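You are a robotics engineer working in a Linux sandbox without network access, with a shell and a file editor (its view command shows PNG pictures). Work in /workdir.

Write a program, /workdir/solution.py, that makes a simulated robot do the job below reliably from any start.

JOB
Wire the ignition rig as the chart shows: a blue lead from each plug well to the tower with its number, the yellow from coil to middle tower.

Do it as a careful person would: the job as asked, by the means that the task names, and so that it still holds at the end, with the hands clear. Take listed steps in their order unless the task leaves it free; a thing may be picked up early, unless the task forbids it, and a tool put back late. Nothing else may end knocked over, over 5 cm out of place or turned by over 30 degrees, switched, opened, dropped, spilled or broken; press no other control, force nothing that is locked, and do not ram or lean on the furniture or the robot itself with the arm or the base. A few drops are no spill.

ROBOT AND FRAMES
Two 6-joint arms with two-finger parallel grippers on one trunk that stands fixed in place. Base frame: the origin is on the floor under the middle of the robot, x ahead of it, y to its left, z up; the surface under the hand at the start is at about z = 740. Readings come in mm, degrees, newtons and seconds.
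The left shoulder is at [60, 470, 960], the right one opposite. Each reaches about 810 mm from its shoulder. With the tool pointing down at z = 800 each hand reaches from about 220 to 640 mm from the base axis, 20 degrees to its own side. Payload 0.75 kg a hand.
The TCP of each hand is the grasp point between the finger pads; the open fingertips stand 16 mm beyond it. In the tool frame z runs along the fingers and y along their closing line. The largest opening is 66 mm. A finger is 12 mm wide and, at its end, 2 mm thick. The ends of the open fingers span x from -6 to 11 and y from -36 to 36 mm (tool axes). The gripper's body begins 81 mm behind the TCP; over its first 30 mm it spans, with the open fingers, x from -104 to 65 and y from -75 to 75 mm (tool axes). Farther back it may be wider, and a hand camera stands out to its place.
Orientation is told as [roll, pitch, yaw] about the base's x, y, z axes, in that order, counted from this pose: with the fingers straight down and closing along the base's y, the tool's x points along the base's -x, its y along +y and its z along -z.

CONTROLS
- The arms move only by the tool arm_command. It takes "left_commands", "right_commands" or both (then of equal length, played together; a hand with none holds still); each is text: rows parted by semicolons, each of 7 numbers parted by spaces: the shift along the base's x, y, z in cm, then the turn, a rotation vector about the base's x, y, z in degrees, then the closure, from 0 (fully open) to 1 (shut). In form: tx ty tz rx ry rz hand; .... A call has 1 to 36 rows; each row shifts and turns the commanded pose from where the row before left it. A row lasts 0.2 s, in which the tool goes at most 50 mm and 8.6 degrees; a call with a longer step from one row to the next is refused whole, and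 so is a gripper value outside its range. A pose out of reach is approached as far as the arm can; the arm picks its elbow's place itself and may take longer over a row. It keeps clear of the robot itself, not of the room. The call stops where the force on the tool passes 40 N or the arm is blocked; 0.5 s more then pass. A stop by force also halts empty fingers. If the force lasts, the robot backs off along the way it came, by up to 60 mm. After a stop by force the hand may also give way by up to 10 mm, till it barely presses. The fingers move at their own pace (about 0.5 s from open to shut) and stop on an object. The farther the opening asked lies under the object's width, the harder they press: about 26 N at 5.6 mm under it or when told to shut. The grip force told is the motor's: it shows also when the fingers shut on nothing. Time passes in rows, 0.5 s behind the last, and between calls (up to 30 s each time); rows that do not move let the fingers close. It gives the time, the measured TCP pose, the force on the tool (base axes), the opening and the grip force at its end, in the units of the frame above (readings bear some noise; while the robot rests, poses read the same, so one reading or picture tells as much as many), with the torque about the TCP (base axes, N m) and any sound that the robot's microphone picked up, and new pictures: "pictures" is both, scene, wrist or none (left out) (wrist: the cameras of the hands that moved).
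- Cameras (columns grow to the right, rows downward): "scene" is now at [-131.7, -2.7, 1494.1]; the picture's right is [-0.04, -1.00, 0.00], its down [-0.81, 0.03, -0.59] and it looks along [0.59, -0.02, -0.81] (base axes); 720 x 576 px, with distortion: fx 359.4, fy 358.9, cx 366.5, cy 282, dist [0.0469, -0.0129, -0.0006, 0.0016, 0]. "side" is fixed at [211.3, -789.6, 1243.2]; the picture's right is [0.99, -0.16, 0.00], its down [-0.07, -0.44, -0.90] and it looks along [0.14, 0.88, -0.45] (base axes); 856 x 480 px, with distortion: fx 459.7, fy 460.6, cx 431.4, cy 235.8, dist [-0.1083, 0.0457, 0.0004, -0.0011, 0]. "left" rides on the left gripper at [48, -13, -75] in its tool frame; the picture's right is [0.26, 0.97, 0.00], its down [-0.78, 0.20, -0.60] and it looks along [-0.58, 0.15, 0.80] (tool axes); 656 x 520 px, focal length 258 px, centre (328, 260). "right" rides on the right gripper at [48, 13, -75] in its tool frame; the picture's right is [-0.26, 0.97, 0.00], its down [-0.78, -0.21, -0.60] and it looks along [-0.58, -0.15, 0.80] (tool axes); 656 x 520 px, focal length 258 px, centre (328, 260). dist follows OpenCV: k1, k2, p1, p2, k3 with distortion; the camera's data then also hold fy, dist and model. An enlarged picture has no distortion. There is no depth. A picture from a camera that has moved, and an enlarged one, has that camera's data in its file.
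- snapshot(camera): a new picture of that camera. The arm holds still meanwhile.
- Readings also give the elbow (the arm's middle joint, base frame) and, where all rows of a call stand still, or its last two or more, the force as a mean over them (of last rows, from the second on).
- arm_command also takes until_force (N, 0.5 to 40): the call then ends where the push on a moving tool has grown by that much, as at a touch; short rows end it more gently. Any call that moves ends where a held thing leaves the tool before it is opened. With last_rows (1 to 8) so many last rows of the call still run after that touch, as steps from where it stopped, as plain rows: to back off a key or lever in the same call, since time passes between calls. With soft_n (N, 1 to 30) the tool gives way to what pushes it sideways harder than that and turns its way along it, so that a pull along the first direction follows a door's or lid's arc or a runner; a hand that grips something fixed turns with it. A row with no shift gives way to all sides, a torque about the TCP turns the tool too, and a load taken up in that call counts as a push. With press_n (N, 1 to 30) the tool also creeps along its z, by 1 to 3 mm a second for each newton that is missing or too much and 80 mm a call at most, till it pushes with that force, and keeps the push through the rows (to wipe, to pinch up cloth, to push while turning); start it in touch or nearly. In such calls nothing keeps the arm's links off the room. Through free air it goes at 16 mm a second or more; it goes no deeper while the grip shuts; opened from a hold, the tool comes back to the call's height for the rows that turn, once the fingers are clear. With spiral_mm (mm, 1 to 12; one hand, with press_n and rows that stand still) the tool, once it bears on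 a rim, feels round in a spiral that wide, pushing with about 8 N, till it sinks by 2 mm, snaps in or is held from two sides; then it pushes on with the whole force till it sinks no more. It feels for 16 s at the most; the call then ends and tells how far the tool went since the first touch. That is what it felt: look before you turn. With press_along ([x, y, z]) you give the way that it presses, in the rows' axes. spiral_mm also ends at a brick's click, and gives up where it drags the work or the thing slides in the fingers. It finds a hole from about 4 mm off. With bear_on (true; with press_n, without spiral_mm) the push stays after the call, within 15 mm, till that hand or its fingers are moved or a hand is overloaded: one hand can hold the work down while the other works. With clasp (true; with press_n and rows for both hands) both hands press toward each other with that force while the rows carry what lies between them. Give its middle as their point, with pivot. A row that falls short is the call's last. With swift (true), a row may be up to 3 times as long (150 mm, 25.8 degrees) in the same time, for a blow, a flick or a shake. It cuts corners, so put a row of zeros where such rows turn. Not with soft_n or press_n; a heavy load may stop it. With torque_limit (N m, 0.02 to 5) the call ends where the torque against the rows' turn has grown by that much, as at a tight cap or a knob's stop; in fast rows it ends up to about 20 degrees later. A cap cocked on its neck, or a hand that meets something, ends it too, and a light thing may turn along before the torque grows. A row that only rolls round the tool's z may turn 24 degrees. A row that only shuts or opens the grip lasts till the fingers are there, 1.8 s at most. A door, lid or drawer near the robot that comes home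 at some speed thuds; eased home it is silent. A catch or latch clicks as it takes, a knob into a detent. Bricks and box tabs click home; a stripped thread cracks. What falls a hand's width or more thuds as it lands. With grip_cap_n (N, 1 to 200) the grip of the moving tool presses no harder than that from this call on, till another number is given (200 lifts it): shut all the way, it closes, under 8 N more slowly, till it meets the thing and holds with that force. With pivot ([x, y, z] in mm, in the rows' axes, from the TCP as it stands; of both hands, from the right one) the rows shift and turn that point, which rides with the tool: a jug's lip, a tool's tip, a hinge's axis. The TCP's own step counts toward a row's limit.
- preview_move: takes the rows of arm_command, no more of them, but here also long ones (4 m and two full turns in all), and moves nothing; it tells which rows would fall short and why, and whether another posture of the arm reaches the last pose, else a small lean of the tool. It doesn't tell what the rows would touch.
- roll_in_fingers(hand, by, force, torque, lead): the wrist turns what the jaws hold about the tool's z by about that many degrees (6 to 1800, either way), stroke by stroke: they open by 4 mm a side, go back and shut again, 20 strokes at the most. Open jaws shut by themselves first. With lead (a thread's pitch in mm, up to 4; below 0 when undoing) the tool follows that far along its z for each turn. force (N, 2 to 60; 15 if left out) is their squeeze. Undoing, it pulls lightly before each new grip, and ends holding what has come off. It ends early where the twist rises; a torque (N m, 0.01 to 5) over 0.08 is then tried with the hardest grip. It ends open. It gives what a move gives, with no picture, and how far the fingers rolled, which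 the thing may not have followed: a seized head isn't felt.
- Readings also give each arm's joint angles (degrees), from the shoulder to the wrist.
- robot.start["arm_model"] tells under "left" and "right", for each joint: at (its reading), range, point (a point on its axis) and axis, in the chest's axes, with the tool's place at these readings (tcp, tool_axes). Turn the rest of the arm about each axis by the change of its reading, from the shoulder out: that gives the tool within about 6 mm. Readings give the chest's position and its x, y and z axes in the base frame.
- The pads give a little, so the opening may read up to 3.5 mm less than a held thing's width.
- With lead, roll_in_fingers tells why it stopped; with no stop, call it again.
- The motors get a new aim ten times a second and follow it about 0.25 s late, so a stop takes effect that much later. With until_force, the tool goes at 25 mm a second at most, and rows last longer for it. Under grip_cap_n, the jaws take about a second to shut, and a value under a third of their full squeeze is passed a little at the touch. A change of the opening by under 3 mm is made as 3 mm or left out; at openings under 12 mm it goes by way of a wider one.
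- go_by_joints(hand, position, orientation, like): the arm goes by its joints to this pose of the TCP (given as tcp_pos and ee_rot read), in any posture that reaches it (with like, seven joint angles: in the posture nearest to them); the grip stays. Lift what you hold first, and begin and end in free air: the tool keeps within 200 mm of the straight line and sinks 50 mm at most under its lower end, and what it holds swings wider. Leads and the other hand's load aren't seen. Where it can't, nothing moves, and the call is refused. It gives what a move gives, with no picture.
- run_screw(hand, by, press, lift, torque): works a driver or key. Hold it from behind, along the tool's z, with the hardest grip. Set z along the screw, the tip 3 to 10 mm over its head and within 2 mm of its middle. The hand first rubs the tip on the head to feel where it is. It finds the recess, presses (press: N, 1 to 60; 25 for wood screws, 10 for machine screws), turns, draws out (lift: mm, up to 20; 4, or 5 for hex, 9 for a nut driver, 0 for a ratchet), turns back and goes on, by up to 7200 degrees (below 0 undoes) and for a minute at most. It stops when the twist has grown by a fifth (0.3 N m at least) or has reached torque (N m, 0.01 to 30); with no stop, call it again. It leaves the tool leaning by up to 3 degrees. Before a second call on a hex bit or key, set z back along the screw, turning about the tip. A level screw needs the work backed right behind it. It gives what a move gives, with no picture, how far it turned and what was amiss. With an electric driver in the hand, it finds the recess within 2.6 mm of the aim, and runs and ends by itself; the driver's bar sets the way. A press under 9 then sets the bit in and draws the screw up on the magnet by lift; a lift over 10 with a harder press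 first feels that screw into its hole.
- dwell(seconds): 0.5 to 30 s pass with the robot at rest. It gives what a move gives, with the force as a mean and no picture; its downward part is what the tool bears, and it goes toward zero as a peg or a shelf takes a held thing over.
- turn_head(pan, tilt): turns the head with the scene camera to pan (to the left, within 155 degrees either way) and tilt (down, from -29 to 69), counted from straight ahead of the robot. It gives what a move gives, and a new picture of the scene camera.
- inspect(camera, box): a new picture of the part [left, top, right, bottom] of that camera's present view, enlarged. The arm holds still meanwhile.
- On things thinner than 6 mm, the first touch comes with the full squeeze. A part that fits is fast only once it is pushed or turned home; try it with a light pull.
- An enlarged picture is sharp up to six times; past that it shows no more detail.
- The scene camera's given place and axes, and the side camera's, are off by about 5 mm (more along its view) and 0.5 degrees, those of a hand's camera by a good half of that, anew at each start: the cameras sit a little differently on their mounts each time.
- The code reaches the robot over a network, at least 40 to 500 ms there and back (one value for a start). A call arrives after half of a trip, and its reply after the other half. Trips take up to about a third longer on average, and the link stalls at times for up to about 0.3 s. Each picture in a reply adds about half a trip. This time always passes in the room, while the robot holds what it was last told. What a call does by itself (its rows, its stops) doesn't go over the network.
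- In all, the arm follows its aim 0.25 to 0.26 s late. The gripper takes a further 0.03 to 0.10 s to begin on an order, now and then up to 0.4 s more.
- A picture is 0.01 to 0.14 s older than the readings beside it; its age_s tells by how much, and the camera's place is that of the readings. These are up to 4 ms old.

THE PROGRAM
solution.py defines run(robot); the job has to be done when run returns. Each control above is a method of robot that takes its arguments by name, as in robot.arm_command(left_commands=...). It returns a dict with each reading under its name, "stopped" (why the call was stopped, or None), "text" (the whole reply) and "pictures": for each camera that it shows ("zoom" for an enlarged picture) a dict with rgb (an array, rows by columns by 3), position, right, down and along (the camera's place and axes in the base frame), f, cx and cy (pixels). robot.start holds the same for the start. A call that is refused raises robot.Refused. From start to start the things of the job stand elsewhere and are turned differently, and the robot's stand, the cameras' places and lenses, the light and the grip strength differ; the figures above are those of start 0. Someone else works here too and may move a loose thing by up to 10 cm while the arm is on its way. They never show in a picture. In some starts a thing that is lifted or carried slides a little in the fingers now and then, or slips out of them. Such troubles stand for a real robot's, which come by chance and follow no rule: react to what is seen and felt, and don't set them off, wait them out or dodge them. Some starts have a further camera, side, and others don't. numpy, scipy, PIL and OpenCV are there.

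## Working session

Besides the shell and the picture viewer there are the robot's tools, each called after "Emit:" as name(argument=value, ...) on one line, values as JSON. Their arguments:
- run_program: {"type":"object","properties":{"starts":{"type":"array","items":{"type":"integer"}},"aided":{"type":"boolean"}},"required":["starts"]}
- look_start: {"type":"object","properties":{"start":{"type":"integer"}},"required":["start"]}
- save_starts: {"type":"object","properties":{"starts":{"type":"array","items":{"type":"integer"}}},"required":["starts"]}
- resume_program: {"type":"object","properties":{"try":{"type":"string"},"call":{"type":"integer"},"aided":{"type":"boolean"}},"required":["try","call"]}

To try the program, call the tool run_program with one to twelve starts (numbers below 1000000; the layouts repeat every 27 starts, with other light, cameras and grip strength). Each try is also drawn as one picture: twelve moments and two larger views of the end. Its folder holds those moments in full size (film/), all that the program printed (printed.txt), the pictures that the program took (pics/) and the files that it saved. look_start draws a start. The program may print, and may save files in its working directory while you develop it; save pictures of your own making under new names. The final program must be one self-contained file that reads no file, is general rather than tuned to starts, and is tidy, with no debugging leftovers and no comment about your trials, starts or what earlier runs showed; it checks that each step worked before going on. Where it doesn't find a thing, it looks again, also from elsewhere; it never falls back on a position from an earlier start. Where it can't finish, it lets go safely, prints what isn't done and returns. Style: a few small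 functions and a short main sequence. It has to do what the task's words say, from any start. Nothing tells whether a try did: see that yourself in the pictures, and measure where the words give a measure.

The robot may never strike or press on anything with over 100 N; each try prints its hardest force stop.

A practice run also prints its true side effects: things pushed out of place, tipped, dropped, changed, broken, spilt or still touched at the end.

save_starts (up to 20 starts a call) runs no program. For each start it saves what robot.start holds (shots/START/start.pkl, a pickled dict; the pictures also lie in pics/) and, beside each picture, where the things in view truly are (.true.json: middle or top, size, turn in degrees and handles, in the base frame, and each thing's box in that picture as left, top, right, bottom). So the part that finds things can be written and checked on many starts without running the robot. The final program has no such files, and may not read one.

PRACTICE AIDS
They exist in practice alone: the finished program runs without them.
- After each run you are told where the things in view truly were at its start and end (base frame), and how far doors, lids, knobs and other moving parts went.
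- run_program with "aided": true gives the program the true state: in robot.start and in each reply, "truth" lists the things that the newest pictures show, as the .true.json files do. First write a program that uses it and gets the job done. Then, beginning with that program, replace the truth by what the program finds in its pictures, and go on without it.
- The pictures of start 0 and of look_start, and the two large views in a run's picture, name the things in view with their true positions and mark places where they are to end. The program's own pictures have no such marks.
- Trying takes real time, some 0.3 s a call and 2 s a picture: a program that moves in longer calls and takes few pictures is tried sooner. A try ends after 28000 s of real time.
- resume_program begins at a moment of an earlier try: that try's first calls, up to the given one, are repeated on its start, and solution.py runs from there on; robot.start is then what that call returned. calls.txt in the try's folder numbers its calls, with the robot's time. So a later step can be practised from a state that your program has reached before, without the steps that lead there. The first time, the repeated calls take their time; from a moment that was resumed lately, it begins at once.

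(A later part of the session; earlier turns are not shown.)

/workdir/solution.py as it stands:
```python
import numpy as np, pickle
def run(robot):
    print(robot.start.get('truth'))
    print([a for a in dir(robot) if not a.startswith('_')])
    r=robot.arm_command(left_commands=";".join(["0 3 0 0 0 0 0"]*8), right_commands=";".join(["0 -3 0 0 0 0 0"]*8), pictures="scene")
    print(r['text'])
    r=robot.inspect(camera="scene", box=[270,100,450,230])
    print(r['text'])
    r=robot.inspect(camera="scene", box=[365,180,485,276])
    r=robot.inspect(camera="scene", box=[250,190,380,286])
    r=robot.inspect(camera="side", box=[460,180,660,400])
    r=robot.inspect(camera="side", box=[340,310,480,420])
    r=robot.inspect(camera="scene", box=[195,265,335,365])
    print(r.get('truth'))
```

View /workdir/runs/002_start0/pics/002_zoom.png

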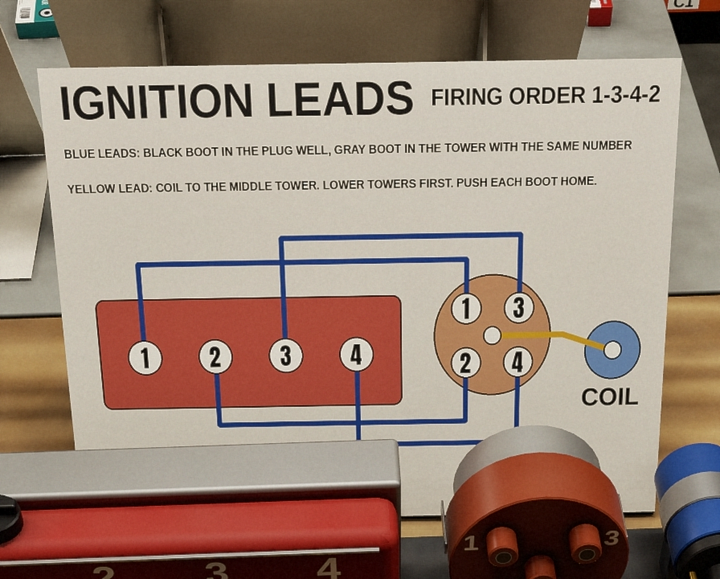

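View /workdir/runs/002_start0/pics/003_zoom.png

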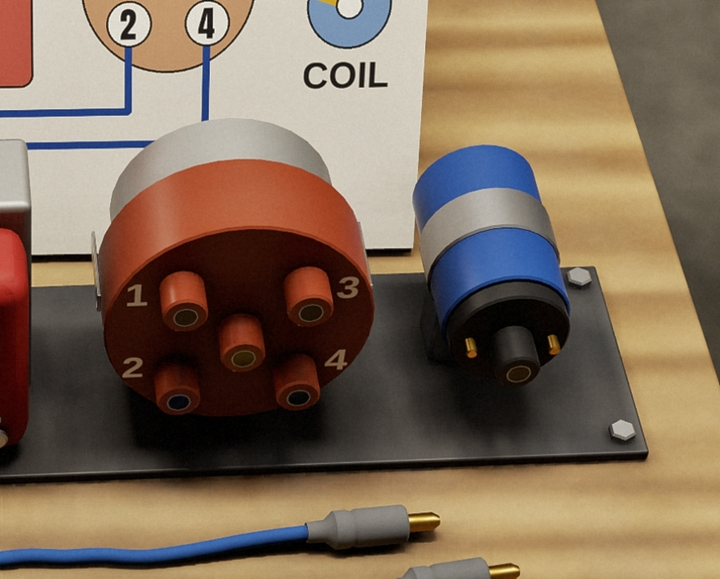

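View /workdir/runs/002_start0/pics/004_zoom.png

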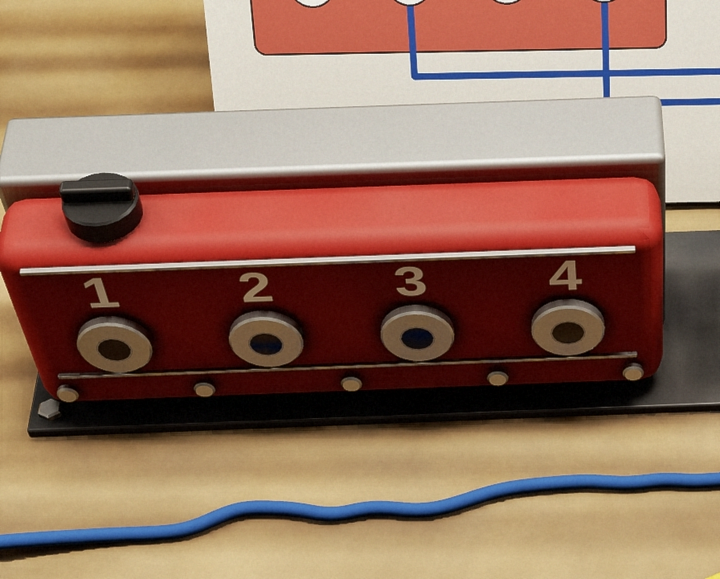

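View /workdir/runs/002_start0/pics/005_zoom.png

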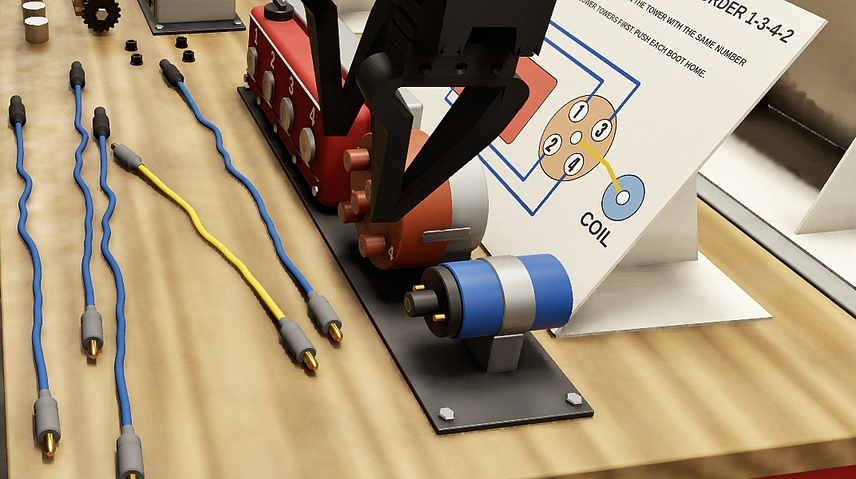

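View /workdir/runs/002_start0/pics/006_zoom.png

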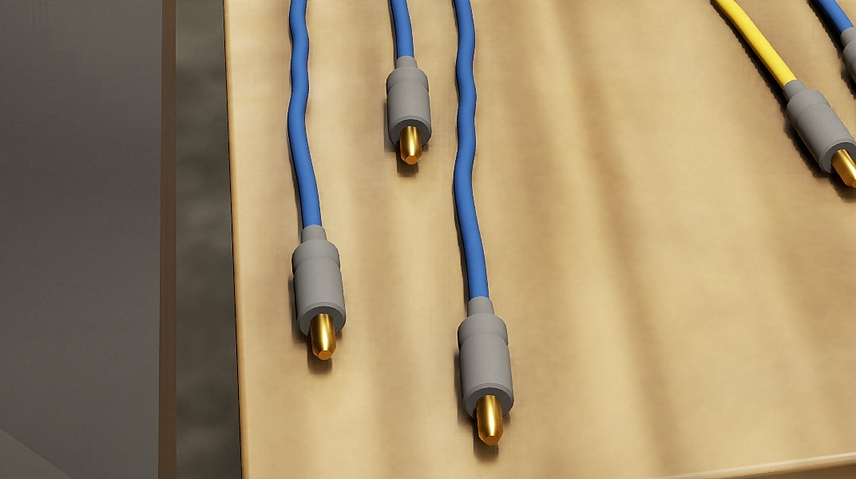

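View /workdir/runs/002_start0/pics/007_zoom.png

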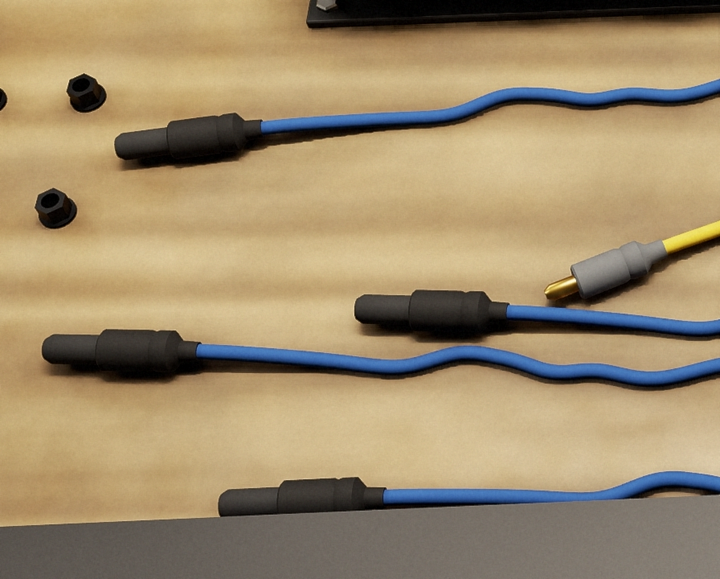

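View /workdir/runs/002_start0/film.png

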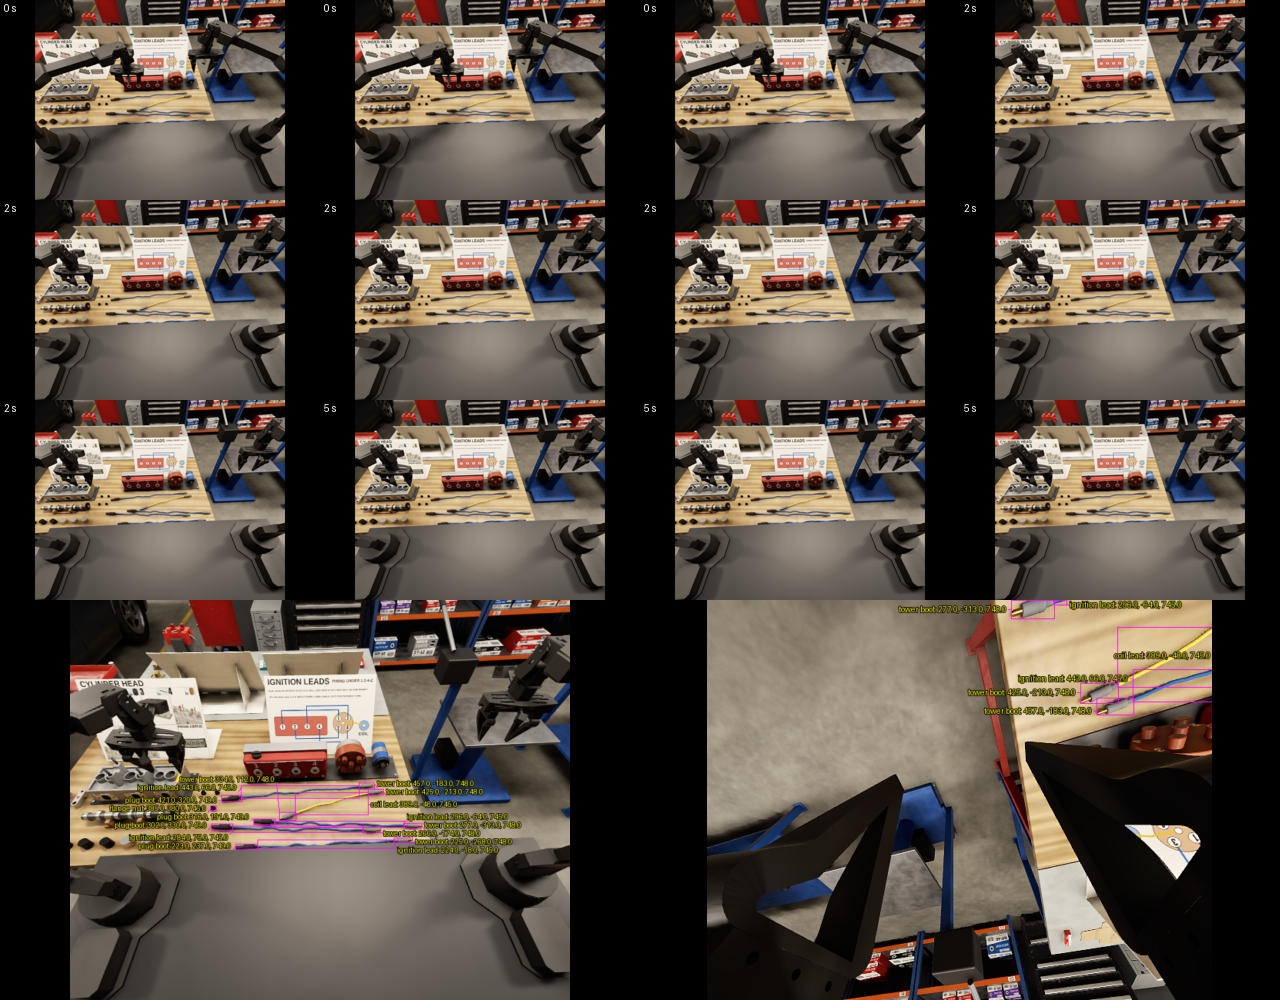

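```bash
cd /workdir
cat > my/u.py <<'EOF'
import json, numpy as np, cv2
def load(p):
    d=json.load(open(p+'.json')); d={k:(np.array(v,float) if isinstance(v,list) else v) for k,v in d.items()}
    d['rgb']=cv2.imread(p+'.png')[:,:,::-1].copy(); return d
def K(c): return np.array([[c['f'],0,c['cx']],[0,c.get('fy',c['f']),c['cy']],[0,0,1.]])
def Rc(c): return np.array([c['right'],c['down'],c['along']]).T
def ray(c,uv):
    n=cv2.undistortPoints(np.array(uv,float).reshape(-1,1,2),K(c),np.array(c.get('dist',np.zeros(5)),float)).reshape(-1,2)
    d=np.c_[n,np.ones(len(n))]@Rc(c).T
    return d/np.linalg.norm(d,axis=1,keepdims=True)
def tri(obs):
    A=np.zeros((3,3));b=np.zeros(3)
    for c,uv in obs:
        d=ray(c,uv)[0];M=np.eye(3)-np.outer(d,d);A+=M;b+=M@c['position']
    p=np.linalg.solve(A,b)
    return p,[np.linalg.norm(np.cross(ray(c,uv)[0],p-c['position'])) for c,uv in obs]
def onplane(c,uv,p0,n):
    d=ray(c,uv);t=((np.array(p0)-c['position'])@n)/(d@n);return c['position']+d*t[:,None]
EOF
cd my; python3 -c "
from u import *
np.set_printoptions(precision=1,suppress=True)
P='../runs/002_start0/pics/'
a=load(P+'003_zoom');b=load(P+'004_zoom');s=load(P+'005_zoom')
print({k:v for k,v in a.items() if k!='rgb'},a['rgb'].shape)
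for n,o in dict(coil=[(a,(518,373)),(s,(408,304))],t3=[(a,(310,312)),(s,(347,160))],t2=[(a,(178,401)),(s,(343,213))],w4=[(b,(568,331)),(s,(305,145))],w3=[(b,(417,337)),(s,(284,112))],w1=[(b,(114,348)),(s,(252,62))],pc=[(a,(648,453)),(s,(439,430))],pb=[(a,(595,267)),(s,(593,412))],pl=[(b,(28,432)),(s,(236,88))]).items(): print(n,tri(o))
print(onplane(a,[(186,317),(310,312),(178,401),(298,397),(243,357),(518,373)],[510,0,0],np.array([1,0,0])))
print(onplane(b,[(114,348),(266,343),(417,337),(568,331)],[510,0,0],np.array([1,0,0])))
"
cd ..; python3 -c "
import json
for i in range(14):
    d={}
    for c in ['scene','side','left','right']:
        for t in json.load(open(f'shots/{i}/pics/000_{c}.true.json'))['things']: d[(t['name'],tuple(t['centre']))]=1
    print(i,' '.join(k[0][0]+'%d,%d,%d'%k[1] for k in d if 'lead' not in k[0]))
"; for i in 0 1 2 3 4 5 6 7 8 9 10 11 12 13; do python3 -c "
import json;d=json.load(open('shots/$i/pics/000_scene.json'));print(d['position'],d['f'])"; done
```

```text
{'position': array([-131.7,   -2.7, 1494.1]), 'right': array([-0., -1.,  0.]), 'down': array([-0.8,  0. , -0.6]), 'along': array([ 0.6, -0. , -0.8]), 'f': 2169.6, 'cx': 9.1, 'cy': 614.2, 'age_s': 0.06} (579, 720, 3)
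coil (array([ 493.4, -244.2,  801.1]), [np.float64(0.03519348595390525), np.float64(0.03519348595392835)])
t3 (array([ 472.8, -144.2,  868. ]), [np.float64(3.1221226463990837), np.float64(3.1221226463991956)])
t2 (array([494.3, -98.3, 789.6]), [np.float64(1.1267776124761102), np.float64(1.1267776124761066)])
w4 (array([492.6,  10.7, 800.3]), [np.float64(1.3232403109820225), np.float64(1.3232403109819442)])
w3 (array([491. ,  80.7, 802. ]), [np.float64(2.1444022510730547), np.float64(2.1444022510730396)])
w1 (array([493. , 221.3, 798.7]), [np.float64(2.745079962735714), np.float64(2.7450799627355935)])
pc (array([ 494.5, -314.4,  744. ]), [np.float64(0.1009802556563043), np.float64(0.10098025565627414)])
pb (array([ 612.9, -313.8,  743. ]), [np.float64(0.25663393000285145), np.float64(0.256633930002784)])
pl (array([489.6, 274.4, 742.3]), [np.float64(2.0041231572760907), np.float64(2.004123157275998)])
[[ 510.  -101.   823.6]
 [ 510.  -153.8  824.7]
 [ 510.  -101.   770.2]
 [ 510.  -154.5  770.7]
 [ 510.  -127.6  797.8]
 [ 510.  -250.6  782.7]]
[[510.  227.9 775.6]
 [510.  155.4 776.2]
 [510.   83.2 777.6]
 [510.   11.  779. ]]
0 p223,237,749 t225,-268,748 p302,330,749 t266,-174,748 p316,191,749 t277,-313,748 p421,320,749 t457,-183,748 t334,112,748 t425,-213,748 f385,380,746
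1 p273,203,749 t293,-301,748 p369,317,749 t364,-184,748 p526,122,759 t372,-345,748 p508,164,749 t479,-337,748 t466,-3,749 t727,-185,830 f435,330,746
2 p227,193,749 t239,-311,748 p294,198,749 t276,-306,748 p340,201,749 t329,-303,748 p378,242,749 t368,-262,748 t410,156,748 t419,-183,748 f385,330,746
3 p232,239,749 t236,-265,748 p288,265,749 t291,-239,748 p337,253,749 t335,-251,748 p387,224,749 t384,-280,748 t454,76,748 t466,-263,748 f385,380,746
4 p297,323,749 t246,-179,749 p279,208,756 t287,-296,749 p322,199,749 t324,-306,748 p408,281,749 t362,-222,748 t438,190,748 t442,-149,748 f385,380,746
5 p227,252,749 t227,-253,748 p297,266,749 t283,-238,748 p336,235,749 t336,-270,748 p463,284,749 t351,-202,748 t374,190,749 t481,-129,748 f385,380,746
6 p250,222,749 t251,-283,748 p297,261,749 t299,-244,748 p342,219,749 t343,-285,748 p474,247,749 t384,-247,748 t363,232,748 t476,-85,748
7 p264,325,749 t243,-179,748 p281,229,749 t294,-275,748 p329,230,749 t345,-274,748 p371,229,750 t446,-269,749 t471,165,749 t365,-156,749 f385,380,746
8 p252,236,749 t231,-268,748 p293,191,749 t301,-314,748 p444,229,749 t417,-275,748 p394,254,749 t370,-250,748 t405,118,749 t452,-216,748 f385,380,746
9 p246,274,749 t227,-230,748 p293,266,749 t288,-239,748 p339,247,749 t325,-257,748 p384,243,749 t378,-261,748 t439,64,748 t461,-275,748 f385,380,746
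10 p253,256,749 t255,-249,748 p291,262,749 t291,-242,748 p326,259,749 t330,-246,748 p411,311,749 t366,-192,748 t467,78,748 t449,-260,748 f385,380,746
11 p250,324,749 t268,-180,748 p296,221,749 t284,-283,748 p331,232,749 t331,-273,748 p373,263,749 t383,-242,748 t440,236,748 t432,-103,748 f385,380,746
12 p230,248,749 t227,-256,748 p274,254,749 t287,-251,748 p314,211,749 t331,-294,748 p422,235,749 t426,-270,748 t458,149,748 t453,-190,748 f385,380,746
13 p222,335,749 t224,-170,748 p280,271,749 t284,-233,748 p460,339,749 t460,-165,748 p371,252,749 t408,-251,748 t443,190,748 t419,-148,748 f385,430,746
[-131.7, -2.7, 1494.1] 359.4
[-139.8, 5.2, 1485.5] 286.0
[-124.4, 0.7, 1504.4] 332.8
[-135.2, 15.1, 1491.7] 273.7
[-135.8, -11.0, 1490.4] 324.3
[-133.3, 6.9, 1492.6] 276.9
[-138.4, -7.9, 1487.1] 324.6
[-126.8, 16.2, 1503.2] 277.4
[-129.9, -13.0, 1497.9] 372.5
[-143.5, 10.9, 1482.7] 277.3
[-133.2, -8.0, 1492.9] 332.8
[-123.7, 11.9, 1507.2] 342.5
[-141.8, -12.5, 1484.5] 323.2
[-120.8, 5.4, 1503.1] 271.9
```

```bash
cd /workdir; python3 -c "
import cv2,numpy as np
a=cv2.imread('shots/1/pics/000_side.png');b=cv2.imread('shots/1/pics/000_scene.png')
print(a.shape)
b=cv2.resize(b[120:310,250:520],None,fx=3,fy=3,interpolation=cv2.INTER_CUBIC)
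a=cv2.resize(a,(810,454))
cv2.imwrite('my/a.png',np.vstack([a,b]))
"; cat shots/1/pics/000_scene.true.json | tr '{' '\n' | cut -c1-220
```

```text
(480, 856, 3)

"time_s": 0.0, "things": [
"name": "ignition lead", "centre": [283.0, -52.0, 745.0], "corners": [[275.0, 170.0, 749.0], [275.0, 170.0, 749.0], [292.0, -274.0, 748.0], [292.0, -274.0, 748.0]], "top_z": 749.0, "box": [322, 278, 472, 286]}, 
"name": "plug boot", "centre": [273.0, 203.0, 749.0], "size": [19.0, 19.0, 70.0], "yaw": -174.0, "tilt": 90, "foot_top_z": [740.0, 759.0], "box": [298, 276, 322, 282]}, 
"name": "tower boot", "centre": [293.0, -301.0, 748.0], "size": [17.0, 17.0, 59.0], "yaw": 2.0, "tilt": 90, "foot_top_z": [740.0, 757.0], "box": [472, 282, 493, 288]}, 
"name": "ignition lead", "centre": [349.0, 64.0, 745.0], "corners": [[363.0, 285.0, 749.0], [363.0, 285.0, 749.0], [361.0, -157.0, 748.0], [361.0, -157.0, 748.0]], "top_z": 749.0, "box": [289, 251, 431, 266]}, 
"name": "plug boot", "centre": [369.0, 317.0, 749.0], "size": [19.0, 19.0, 70.0], "yaw": -11.0, "tilt": 90, "foot_top_z": [740.0, 759.0], "box": [268, 246, 291, 255]}, 
"name": "tower boot", "centre": [364.0, -184.0, 748.0], "size": [17.0, 17.0, 59.0], "yaw": 13.0, "tilt": 90, "foot_top_z": [740.0, 757.0], "box": [431, 259, 450, 265]}, 
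"name": "ignition lead", "centre": [415.0, -103.0, 749.0], "corners": [[506.0, 95.0, 761.0], [372.0, -318.0, 748.0], [372.0, -318.0, 748.0], [506.0, 95.0, 761.0]], "top_z": 761.0, "box": [354, 217, 485, 264]}, 
"name": "plug boot", "centre": [526.0, 122.0, 759.0], "size": [19.0, 19.0, 70.0], "yaw": -82.0, "tilt": 88, "foot_top_z": [748.0, 771.0], "box": [338, 207, 354, 219]}, 
"name": "tower boot", "centre": [372.0, -345.0, 748.0], "size": [17.0, 17.0, 59.0], "yaw": 180.0, "tilt": 90, "foot_top_z": [740.0, 757.0], "box": [483, 260, 504, 266]}, 
"name": "ignition lead", "centre": [510.0, -91.0, 745.0], "corners": [[510.0, 131.0, 749.0], [485.0, -310.0, 748.0], [485.0, -310.0, 748.0], [510.0, 131.0, 749.0]], "top_z": 749.0, "box": [344, 218, 478, 235]}, 
"name": "plug boot", "centre": [508.0, 164.0, 749.0], "size": [19.0, 19.0, 70.0], "yaw": 4.0, "tilt": 90, "foot_top_z": [739.0, 760.0], "box": [323, 216, 345, 222]}, 
"name": "tower boot", "centre": [479.0, -337.0, 748.0], "size": [17.0, 17.0, 59.0], "yaw": 168.0, "tilt": 90, "foot_top_z": [740.0, 757.0], "box": [477, 232, 497, 239]}, 
"name": "coil lead", "centre": [594.0, -108.0, 768.0], "corners": [[485.0, -24.0, 750.0], [485.0, -24.0, 750.0], [708.0, -172.0, 815.0], [708.0, -172.0, 815.0]], "top_z": 815.0, "box": [390, 167, 437, 228]}, 
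"name": "tower boot", "centre": [466.0, -3.0, 749.0], "size": [17.0, 17.0, 59.0], "yaw": -137.0, "tilt": 88, "foot_top_z": [737.0, 760.0], "box": [375, 226, 391, 237]}, 
"name": "tower boot", "centre": [727.0, -185.0, 830.0], "size": [17.0, 17.0, 59.0], "yaw": 67.0, "tilt": 123, "foot_top_z": [804.0, 855.0], "box": [436, 152, 447, 168]}, 
"name": "flange nut", "centre": [435.0, 330.0, 746.0], "size": [18.0, 18.0, 12.0], "yaw": -90.0, "tilt": 0, "foot_top_z": [740.0, 751.0], "box": [278, 230, 283, 237]}]}
```

View /workdir/my/a.png

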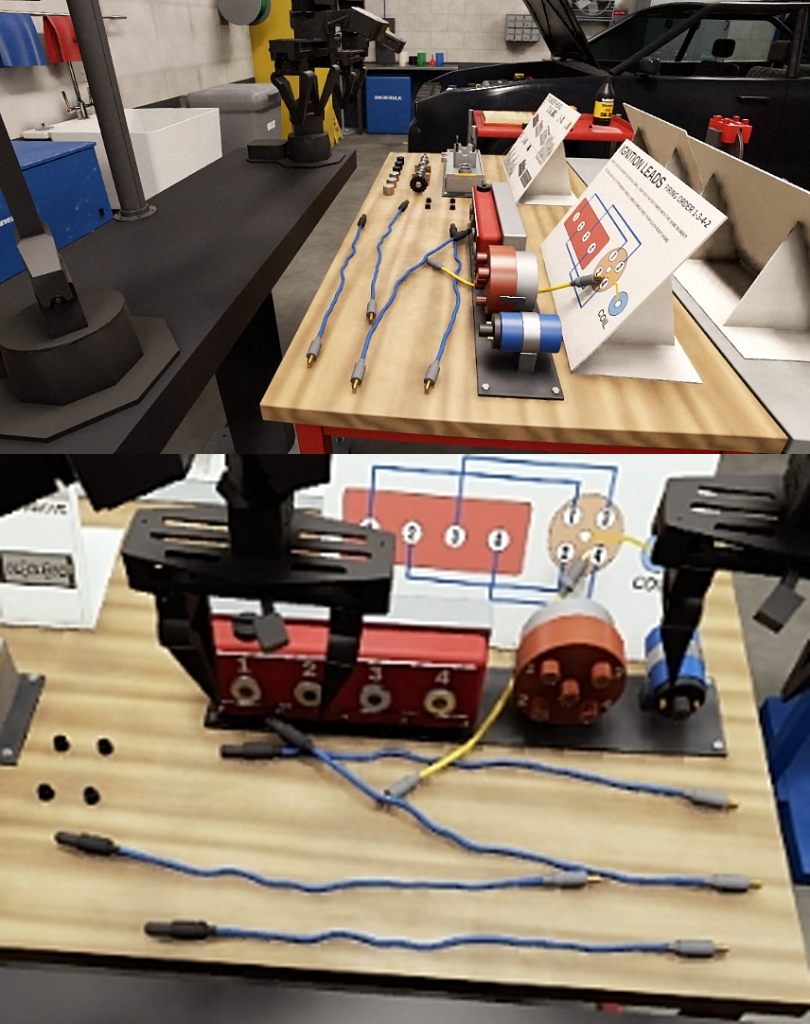

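```bash
cd /workdir; cat > my/lib0.py <<'EOF'
import numpy as np, pickle, time, cv2
from scipy.spatial.transform import Rotation as Rot
np.set_printoptions(precision=1,suppress=True,linewidth=200)
R0=np.diag([-1.,1,-1])
def ori(yaw,tilt): return (Rot.from_euler('z',yaw,degrees=True)*Rot.from_euler('y',-tilt,degrees=True)).as_matrix()@R0
class Arm:
    def __init__(s,robot,name):
        s.r=robot;s.n=name;s.read(robot.start);s.cp=s.p.copy();s.cR=s.R.copy();s.g=0. if s.gap>60 else 1.
    def read(s,r):
        s.last=r;s.p=np.array(r[s.n+'_tcp_pos']);s.R=Rot.from_euler('xyz',r[s.n+'_ee_rot'],degrees=True).as_matrix()@R0
        s.F=np.array(r[s.n+'_force']);s.gap=r[s.n+'_finger_gap']
    def rows(s,rows,**k):
        r=s.r.arm_command(**{s.n+'_commands':';'.join(' '.join('%.4f'%v for v in w) for w in rows)},**k);s.read(r)
        for w in rows:
            s.cp=s.cp+np.array(w[:3])*10;s.cR=Rot.from_rotvec(w[3:6],degrees=True).as_matrix()@s.cR
        if r['stopped']: print('STOP',r['stopped'])
        return r
    def by(s,d,rv=(0,0,0),g=None,step=30,hold=0,**k):
        if g is not None: s.g=g
        d=np.array(d,float);rv=np.array(rv,float)
        n=int(max(1,np.ceil(np.linalg.norm(d)/step),np.ceil(np.linalg.norm(rv)/7)))
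        return s.rows([[*(d/n/10),*(rv/n),s.g]]*n+[[0]*6+[s.g]]*hold,**k)
    def to(s,p,R=None,**k):
        rv=Rot.from_matrix(R@s.cR.T).as_rotvec(degrees=True) if R is not None else (0,0,0)
        return s.by(np.array(p)-s.cp,rv,**k)
    def show(s,t=''):
        print(t,'t=%.1f'%s.last['clock'],'p',s.p,'err',s.p-s.cp,'rot',Rot.from_matrix(s.R@s.cR.T).as_rotvec(degrees=True),'F',s.F,'gap',s.gap,s.last[s.n+'_grip_force'],'q',np.array(s.last[s.n+'_joint angles']))
EOF
cat my/lib0.py - > solution.py <<'EOF'
def run(robot):
    R=Arm(robot,'right');L=Arm(robot,'left')
    t0=time.time()
    R.by([0,0,0]);R.show('zero')
    R.to([420,-125,860],ori(0,30),g=.7);R.show('a')
    R.by([0,0,0]);R.show('zero')
    R.by([0,0,0],hold=10);R.show('zero')
    R.to([430,-125,825],pictures='wrist');R.show('b')
    for ax in range(3):
        for sg in [1]*6+[-1]*9+[1]*3:
            R.by(np.eye(3)[ax]*sg*1.5);R.show(f'{ax} {sg}')
    print(time.time()-t0)
    robot.inspect(camera='right',box=[200,100,460,306])
    robot.inspect(camera="side", box=[330,120,660,400])
    L.to([420,150,860],ori(0,30),g=.7);L.show('a')
    L.to([430,150,810],pictures='both');L.show('b')
    robot.inspect(camera='left',box=[200,100,460,306])
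    print(time.time()-t0)
    print(L.last['text'])
EOF
```

```text
(no output)
```

Emit:
run_program(starts=[0])

```text
start 0: the program ran to its end; ended at 67 s after 64 calls; force stops 0; side effects: none; picture: runs/003_start0/film.png
truly, at the start (base frame, mm): ignition lead middle [224.0, -18.0, 745.0]; plug boot middle [223.0, 237.0, 749.0], turned -176.0 degrees; tower boot middle [225.0, -268.0, 748.0], turned 0.0 degrees; ignition lead middle [284.0, 75.0, 745.0]; plug boot middle [302.0, 330.0, 749.0], turned 180.0 degrees; tower boot middle [266.0, -174.0, 748.0], turned -5.0 degrees; ignition lead middle [296.0, -64.0, 745.0]; plug boot middle [316.0, 191.0, 749.0], turned 179.0 degrees; tower boot middle [277.0, -313.0, 748.0], turned -5.0 degrees; ignition lead middle [443.0, 66.0, 745.0]; plug boot middle [421.0, 320.0, 749.0], turned -173.0 degrees; tower boot middle [457.0, -183.0, 748.0], turned 158.0 degrees; coil lead middle [389.0, -48.0, 745.0]; tower boot middle [334.0, 112.0, 748.0], turned -159.0 degrees; tower boot middle [425.0, -213.0, 748.0], turned 9.0 degrees; flange nut middle [385.0, 380.0, 746.0], turned -90.0 degrees
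truly, at the end (base frame, mm): ignition lead middle [224.0, -18.0, 745.0]; plug boot middle [223.0, 237.0, 749.0], turned -176.0 degrees; tower boot middle [225.0, -268.0, 748.0], turned 0.0 degrees; ignition lead middle [284.0, 75.0, 745.0]; plug boot middle [302.0, 330.0, 749.0], turned 180.0 degrees; tower boot middle [266.0, -174.0, 748.0], turned -5.0 degrees; ignition lead middle [296.0, -64.0, 745.0]; plug boot middle [316.0, 191.0, 749.0], turned 179.0 degrees; tower boot middle [277.0, -313.0, 748.0], turned -5.0 degrees; ignition lead middle [443.0, 66.0, 745.0]; plug boot middle [421.0, 320.0, 749.0], turned -173.0 degrees; tower boot middle [457.0, -183.0, 748.0], turned 158.0 degrees; coil lead middle [389.0, -48.0, 745.0]; tower boot middle [334.0, 112.0, 748.0], turned -159.0 degrees; tower boot middle [425.0, -213.0, 748.0], turned 9.0 degrees; flange nut middle [455.0, 380.0, 746.0], turned -90.0 degrees
.8 -132.3  817.1] err [ -5.2  -7.3 -10.9] rot [-1.2  0.7  0.2] F [-0.9  0.4 -1.5] gap 19.4 0.0 q [ 51.9  31.    0.   99.6 -39.7  38.1  80.6]
2 -1 t=54.7 p [ 425.1 -131.8  817.3] err [-4.9 -6.8 -9.2] rot [-1.   0.7  0.3] F [ 0.   0.  -0.7] gap 19.4 0.0 q [ 51.9  31.    0.   99.6 -39.8  38.   80.7]
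2 -1 t=55.7 p [ 425.4 -131.3  817.4] err [-4.6 -6.3 -7.6] rot [-0.9  0.5  0.3] F [-0.8 -0.3 -0.7] gap 19.4 0.0 q [ 51.9  31.    0.   99.6 -39.9  37.8  80.9]
2 -1 t=56.7 p [ 426.  -130.9  817.9] err [-4.  -5.9 -5.6] rot [-0.7  0.4  0.2] F [-1.9 -1.6 -0.2] gap 19.4 0.0 q [ 51.9  31.    0.   99.6 -40.1  37.7  81.3]
2 -1 t=57.7 p [ 426.2 -130.4  818. ] err [-3.8 -5.4 -4. ] rot [-0.6  0.3  0.3] F [-1.  -1.2  1. ] gap 19.4 0.1 q [ 51.9  31.    0.   99.6 -40.2  37.6  81.4]
2 -1 t=58.9 p [ 426.7 -130.   817.9] err [-3.3 -5.  -2.6] rot [-0.4  0.2  0.3] F [-1.5 -1.8  0.3] gap 19.4 0.0 q [ 51.9  31.    0.   99.6 -40.4  37.4  81.6]
2 1 t=59.9 p [ 426.8 -129.8  818. ] err [-3.2 -4.8 -4. ] rot [-0.4  0.2  0.3] F [-1.3 -1.5  0.2] gap 19.4 0.1 q [ 51.9  31.    0.   99.6 -40.4  37.4  81.6]
2 1 t=60.8 p [ 426.7 -129.8  817.9] err [-3.3 -4.8 -5.6] rot [-0.4  0.2  0.3] F [-0.7 -1.1 -1.3] gap 19.4 0.1 q [ 51.9  31.    0.   99.6 -40.4  37.4  81.5]
2 1 t=61.8 p [ 426.3 -130.1  817.7] err [-3.7 -5.1 -7.3] rot [-0.5  0.3  0.4] F [-1.6 -1.9 -1.2] gap 19.4 0.0 q [ 51.9  31.    0.   99.6 -40.2  37.5  81.2]
36.90442776679993
a t=64.8 p [418.2 149.2 866.5] err [-1.8 -0.8  6.5] rot [-0.6 -0.1 -0.3] F [ 0.  -0.2  1.4] gap 19.4 0.0 q [ 51.   22.    0.  104.1 -36.9  39.6  76.8]
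b t=66.0 p [426.7 149.2 816.5] err [-3.3 -0.8  6.5] rot [-0.2 -0.3 -0.2] F [-0.6  0.   1.2] gap 19.4 0.1 q [ 50.2  28.9   0.  104.3 -43.4  34.1  83.9]
41.66393423080444
clock: 66.0
left_tcp_pos: [426.7, 149.2, 816.5]
left_ee_rot: [-0.2, -30.3, -0.1]
left_force: [-0.6, 0.0, 1.2]
left_wrist_torque: [0.13, 0.05, 0.11]
left_finger_gap: 19.4
left_grip_force: 0.1
left_joint angles: [50.2, 28.9, 0.0, 104.3, -43.4, 34.1, 83.9]
left_elbow: [185.9, 319.1, 1194.0]
right_tcp_pos: [426.2, -130.3, 817.6]
right_ee_rot: [-0.7, -29.6, 0.7]
right_force: [-0.1, -0.7, -1.2]
right_wrist_torque: [0.04, -0.03, 0.06]
right_finger_gap: 19.4
right_grip_force: 0.1
right_joint angles: [51.9, 31.0, 0.0, 99.6, -40.1, 37.5, 81.2]
right_elbow: [187.0, -308.1, 1186.8]
left joints allow a turn about the tool's z of: [260.0, -90.0]
chest position: [0.0, -0.1, 960.0]
chest axes: [[1.0, 0.0, 0.0], [0.0, 1.0, 0.0], [0.0, 0.0, 1.0]]
head pan, tilt: [-2.1, 53.9]
```

```bash
cd /workdir; head -50 runs/003_start0/printed.txt | sed 's/gap.*q/q/; s/t=[0-9.]*//; s/  */ /g' | awk 'NR<6 || NR%2==1'; ls runs/003_start0/pics | grep png
cat > my/mont.py <<'EOF'
import sys,cv2,numpy as np
# mont.py cols width files...
cols,w=int(sys.argv[1]),int(sys.argv[2]);ims=[]
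for f in sys.argv[3:]:
    im=cv2.imread(f);im=cv2.resize(im,(w,int(im.shape[0]*w/im.shape[1])),interpolation=cv2.INTER_AREA)
    cv2.putText(im,f.split('/')[-1][:-4],(5,14),0,.45,(0,255,0),1);ims.append(im)
h=max(i.shape[0] for i in ims);ims=[np.pad(i,((0,h-i.shape[0]),(0,0),(0,0))) for i in ims]
while len(ims)%cols: ims.append(ims[0]*0)
cv2.imwrite('/workdir/my/a.png',np.vstack([np.hstack(ims[i:i+cols]) for i in range(0,len(ims),cols)]))
EOF
python3 my/mont.py 3 520 $(ls runs/003_start0/pics/*.png | grep -v 000_)
```

```text
zero p [ 357.3 -217.6 1059.2] err [0.5 0.4 0. ] rot [ 0.1 -0.2 -0. ] F [1.1 2.7 2.2] q [40.3 6.4 0. 82.2 0. 92.1 40.2]
a p [ 419.2 -126.3 864.1] err [-0.8 -1.3 4.1] rot [ 0.4 -0.3 -0. ] F [1. 1.2 1.5] q [ 53. 25.2 0. 99.3 -36.5 42. 77.8]
zero p [ 419.6 -125.9 863.7] err [-0.4 -0.9 3.7] rot [ 0.4 -0.5 0.2] F [-0.3 -0.8 2.3] q [ 53. 25.3 0. 99.3 -36.9 41.8 77.9]
zero p [ 419.6 -126. 863.7] err [-0.4 -1. 3.7] rot [ 0.3 -0.5 0.1] F [1.2 0.5 2.1] q [ 53. 25.3 0. 99.3 -36.9 41.8 77.9]
b p [ 426.5 -126.1 828.7] err [-3.5 -1.1 3.7] rot [ 0.2 -0.3 0.4] F [-0.6 -0.2 2.2] q [ 52.2 29.8 0. 99.3 -39.9 37.9 81.1]
0 1 p [ 428.1 -128.5 825.2] err [-4.9 -3.5 0.2] rot [-0.1 -0.1 0.4] F [-4.3 -3.6 0.1] q [ 51.9 30.2 0. 99.3 -40. 37.7 80.9]
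0 1 p [ 431. -130. 824.2] err [-5. -5. -0.8] rot [-0.3 -0.1 0.3] F [-3.2 -3. 1.2] q [ 51.5 30.5 0. 99.1 -39.9 37.7 80.4]
0 1 p [ 434.8 -128.8 825.7] err [-4.2 -3.8 0.7] rot [ 0. -0.2 0.5] F [-3.2 -4.2 1.3] q [ 51.1 30.7 0. 98.3 -39.5 37.7 79.6]
0 -1 p [ 434.5 -128.4 825.7] err [-1.5 -3.4 0.7] rot [ 0. -0.2 0.3] F [-1.7 -1.7 0.4] q [ 51.2 30.7 0. 98.3 -39.5 37.7 79.8]
0 -1 p [ 432.7 -125.7 825.9] err [-0.3 -0.7 0.9] rot [ 0.3 -0.3 0.4] F [2.1 1.8 1.7] q [ 51.6 30.7 0. 98.3 -39.7 37.7 80.4]
0 -1 p [ 429.6 -126.1 824. ] err [-0.4 -1.1 -1. ] rot [ 0.2 -0.2 0.3] F [1.6 1.6 0.4] q [ 51.9 30.7 0. 98.7 -39.9 37.7 81. ]
0 -1 p [ 426. -128.1 820.7] err [-1. -3.1 -4.3] rot [-0.3 0.1 0.3] F [2.3 2.5 0.3] q [ 52.1 30.7 0. 99.4 -40.2 37.7 81.6]
0 1 p [ 424.7 -128. 820.1] err [-2.3 -3. -4.9] rot [-0.3 0.1 0.3] F [ 1.7 1.6 -1.1] q [ 52.3 30.7 0. 99.6 -40.3 37.7 81.8]
0 1 p [ 425.4 -129. 820.1] err [-4.6 -4. -4.9] rot [-0.5 0.2 0.4] F [-1.4 -1. -0.6] q [ 52.1 30.7 0. 99.6 -40.3 37.7 81.4]
1 1 p [ 426.2 -127.6 821.6] err [-3.8 -5.6 -3.4] rot [-0.3 0.1 0.4] F [-3.1 -3.1 0. ] q [ 52.1 30.7 0. 99.3 -40.1 37.7 81.3]
1 1 p [ 427.1 -124.5 824.3] err [-2.9 -5.5 -0.7] rot [-0.1 -0.1 0.2] F [-2.9 -3.7 0.3] q [ 52.3 30.7 0. 98.6 -39.8 38.2 81.1]
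1 1 p [ 427.6 -121.5 825.9] err [-2.4 -5.5 0.9] rot [ 0. -0.2 0.2] F [-3.3 -4.2 1. ] q [ 52.5 30.9 0. 98. -39.6 38.5 81. ]
1 -1 p [ 427.4 -120.7 825.6] err [-2.6 -1.7 0.6] rot [ 0. -0.2 0.3] F [-0.1 0.3 1.4] q [ 52.5 31. 0. 97.9 -39.6 38.5 81. ]
1 -1 p [ 428.6 -122.6 824.9] err [-1.4 -0.6 -0.1] rot [ 0.1 -0.2 0.3] F [0.2 2.6 0.4] q [ 52.3 31. 0. 98. -39.7 38.3 81. ]
1 -1 p [ 427.7 -126. 822.1] err [-2.3 -1. -2.9] rot [-0.3 0.1 0.3] F [ 2.1 3. -0.2] q [ 52.1 31. 0. 98.7 -39.8 38. 81. ]
1 -1 p [ 426.6 -130. 818.5] err [-3.4 -2. -6.5] rot [-0.6 0.3 0.5] F [ 2.4 3.7 -0.9] q [ 51.9 31. 0. 99.5 -40.1 37.5 81. ]
1 1 p [ 426.2 -132.8 815.9] err [-3.8 -4.8 -9.1] rot [-0.8 0.5 0.4] F [ 2.1 0.8 -1.6] q [ 51.7 31. 0. 100. -40.3 37.3 81.2]
1 1 p [ 425.4 -132.1 816.4] err [-4.6 -7.1 -8.6] rot [-0.9 0.5 0.4] F [-1.9 -1.9 -0.9] q [ 51.8 31. 0. 99.9 -40.1 37.5 81.1]
2 1 p [ 424.7 -132.2 816.7] err [ -5.3 -7.2 -11.3] rot [-1. 0.7 0.2] F [ 0. -1.5 -2.1] q [ 51.9 31. 0. 99.8 -39.9 37.8 81. ]
2 1 p [ 424.2 -132.7 816.4] err [ -5.8 -7.7 -14.6] rot [-1.3 0.9 0.5] F [-0.7 -0.9 -2.1] q [ 51.9 31. 0. 99.8 -39.5 38.1 80.3]
2 1 p [ 423.9 -133.2 816.5] err [ -6.1 -8.2 -17.5] rot [-1.6 1.1 0.4] F [-0.9 0.2 -2.5] q [ 51.9 31. 0. 99.7 -39.3 38.4 80. ]
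2 -1 p [ 424.3 -132.9 816.9] err [ -5.7 -7.9 -14.1] rot [-1.5 1. 0.4] F [-0.8 -0.2 -1.8] q [ 51.9 31. 0. 99.6 -39.4 38.4 80.1]
000_left.png
000_right.png
000_scene.png
000_side.png
006_right.png
070_zoom.png
071_zoom.png
074_left.png
074_scene.png
075_zoom.png
```

View /workdir/my/a.png

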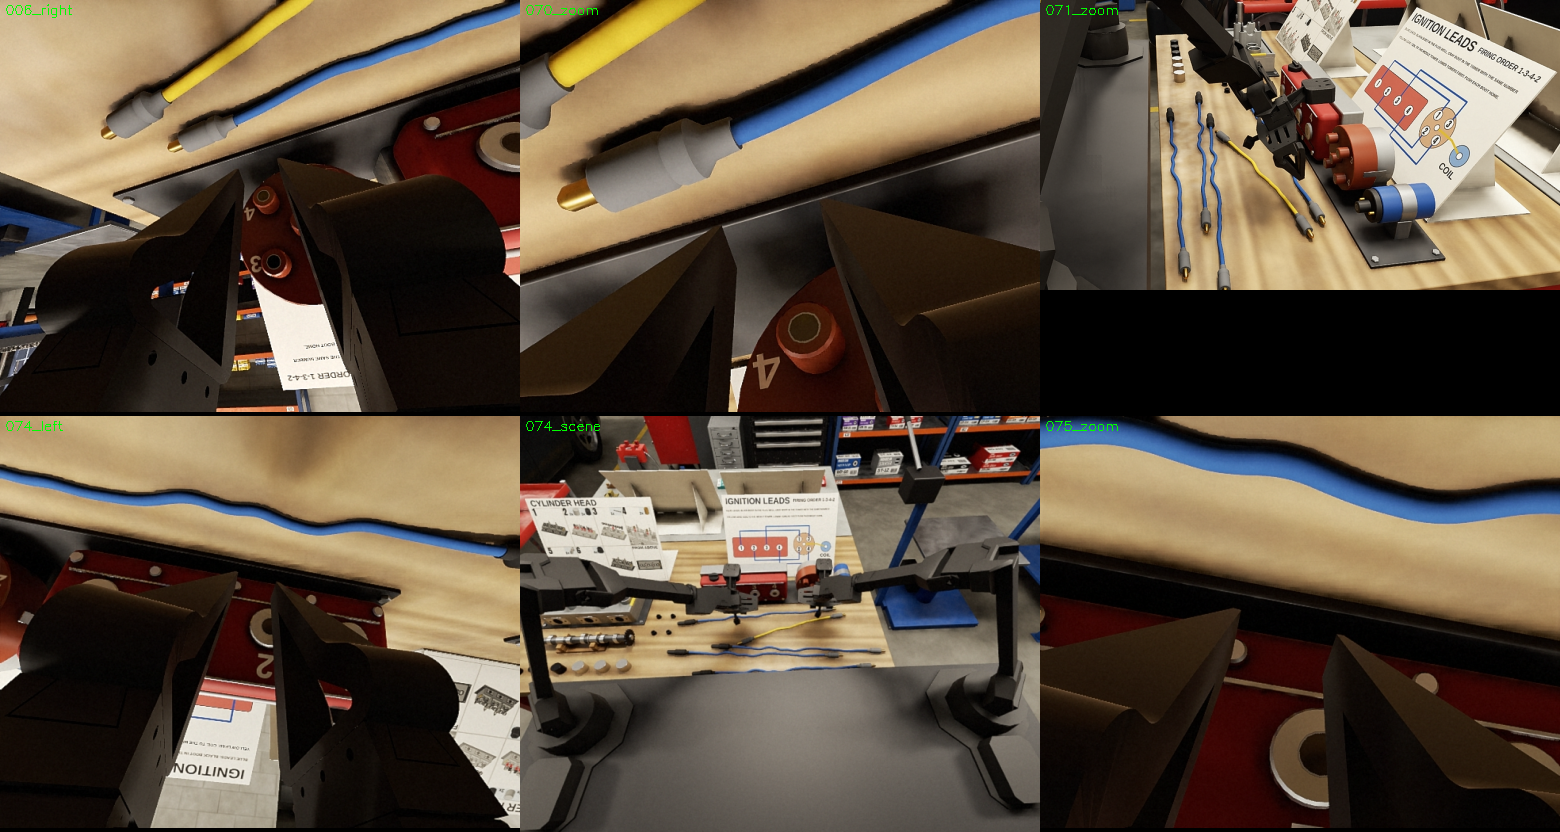

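```bash
cd /workdir; cat >> my/lib0.py <<'EOF'
J6=[0,1,3,4,5,6]
class Kin:
    def __init__(s,start,n):
        m=start['arm_model'][n];A=np.array(start['chest axes']).T;o=np.array(start['chest position'])
        s.q0=np.array(m['at'])[J6];s.pt=np.array(m['point'])[J6]@A.T+o;s.ax=np.array(m['axis'])[J6]@A.T
        s.ax/=np.linalg.norm(s.ax,axis=1,keepdims=True)
        s.p=A@m['tcp']+o;s.R=Rot.from_matrix(A@np.array(m['tool_axes']).T).as_matrix()
    def fk(s,q,jac=False):
        R=np.eye(3);t=np.zeros(3);P=[];X=[]
        for a,p,d in zip(s.ax,s.pt,np.radians(q-s.q0)):
            P.append(R@p+t);X.append(R@a)
            r=Rot.from_rotvec(a*d).as_matrix();t=t+R@(p-r@p);R=R@r
        p=R@s.p+t
        if jac: return p,R@s.R,np.vstack([np.cross(X,p-np.array(P)).T*np.pi/180,np.array(X).T])
        return p,R@s.R
    def ik(s,p,R,q):
        q=np.array(q,float)
        for i in range(30):
            a,B,J=s.fk(q,True);e=np.r_[p-a,Rot.from_matrix(R@B.T).as_rotvec(degrees=True)]
            d=np.linalg.solve(J.T@J+1e-4*np.eye(6),J.T@e);q+=d*min(1,15/max(abs(d).max(),1e-9))
            if abs(d).max()<1e-4:break
        return q
LOG=[]
class JArm(Arm):
    def __init__(s,robot,name):
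        s.k=Kin(robot.start,name);super().__init__(robot,name)
    @property
    def q(s): return np.array(s.last[s.n+'_joint angles'])[J6]
    @property
    def cq(s): return s.k.ik(s.cp,s.cR,s.q)
    def rows(s,rows,**k):
        r=super().rows(rows,**k)
        LOG.append(dict(n=s.n,cp=s.cp,cR=s.cR,p=s.p,R=s.R,q=s.q,cq=s.cq,F=s.F,T=np.array(r[s.n+'_wrist_torque']),J=s.k.fk(s.q,True)[2],fk=s.k.fk(s.q)[0],truth=r.get('truth')))
        pickle.dump(LOG,open('log.pkl','wb'))
        return r
    def toq(s,q,**k): return s.to(*s.k.fk(q),**k)
    def show(s,t=''):
        print(t,'p',s.p,'err',s.p-s.cp,'dq',np.round(s.q-s.cq,2).tolist(),'F',s.F,'gap',s.gap,s.last[s.n+'_grip_force'],s.last.get('sound',''))
def near(r,p,name='boot'):
    T=[t for t in r.get('truth',[]) if name in t['name']]
    t=min(T,key=lambda t:np.linalg.norm(np.array(t['centre'])-p));c=np.array(t['centre'])
    E=[np.array(e) for l in r['truth'] if 'lead' in l['name'] for e in l['corners']]
    e=min(E,key=lambda e:np.linalg.norm(e-c));return c,c-e,t['tilt']
EOF
cat my/lib0.py - > solution.py <<'EOF'
def run(robot):
    R=JArm(robot,'right');L=JArm(robot,'left')
    for A,c,yaw,tg in ((L,[421,316,749],96,[425,151,806]),(R,[457,-180,748],-86,[435,-98,800])):
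        c=np.array(c,float)
        A.to(c+[0,0,150],ori(yaw/2,15),g=.3)
        A.to(c+[0,0,45],ori(yaw,25),g=.4,pictures='wrist');A.show('above')
        for z in (20,10,5,0,-5,-10):
            A.to(c+[0,0,z],step=5);A.show('down %d'%z)
        A.by([0,0,0],pictures='wrist')
        r=A.by([0,0,0],g=1,pictures='both');A.show('shut');print(near(r,A.p))
        r=A.to(c+[0,0,70],step=10,pictures='both');A.show('up');print(near(r,A.p))
        robot.inspect(camera=A.n,box=[220,140,436,311])
    for A,tg in ((L,[425,151,806]),(R,[435,-98,800])):
        r=A.to(tg,ori(0,25),step=10,pictures='both');A.show('front');print(near(r,A.p))
        robot.inspect(camera=A.n,box=[220,160,436,331])
    robot.inspect(camera="side", box=[380,180,660,380])
    for A in (L,R):
      for j in range(6):
        q=A.cq
        st=[.3,.6,.3,.5,.4,.5][j]
        for k in (1,2,3,2,1,0,-1,-2,-3,-2,-1,0):
            A.toq(q+np.eye(6)[j]*k*st)
    print(A.last['text'])
EOF
```

```text
(no output)
```

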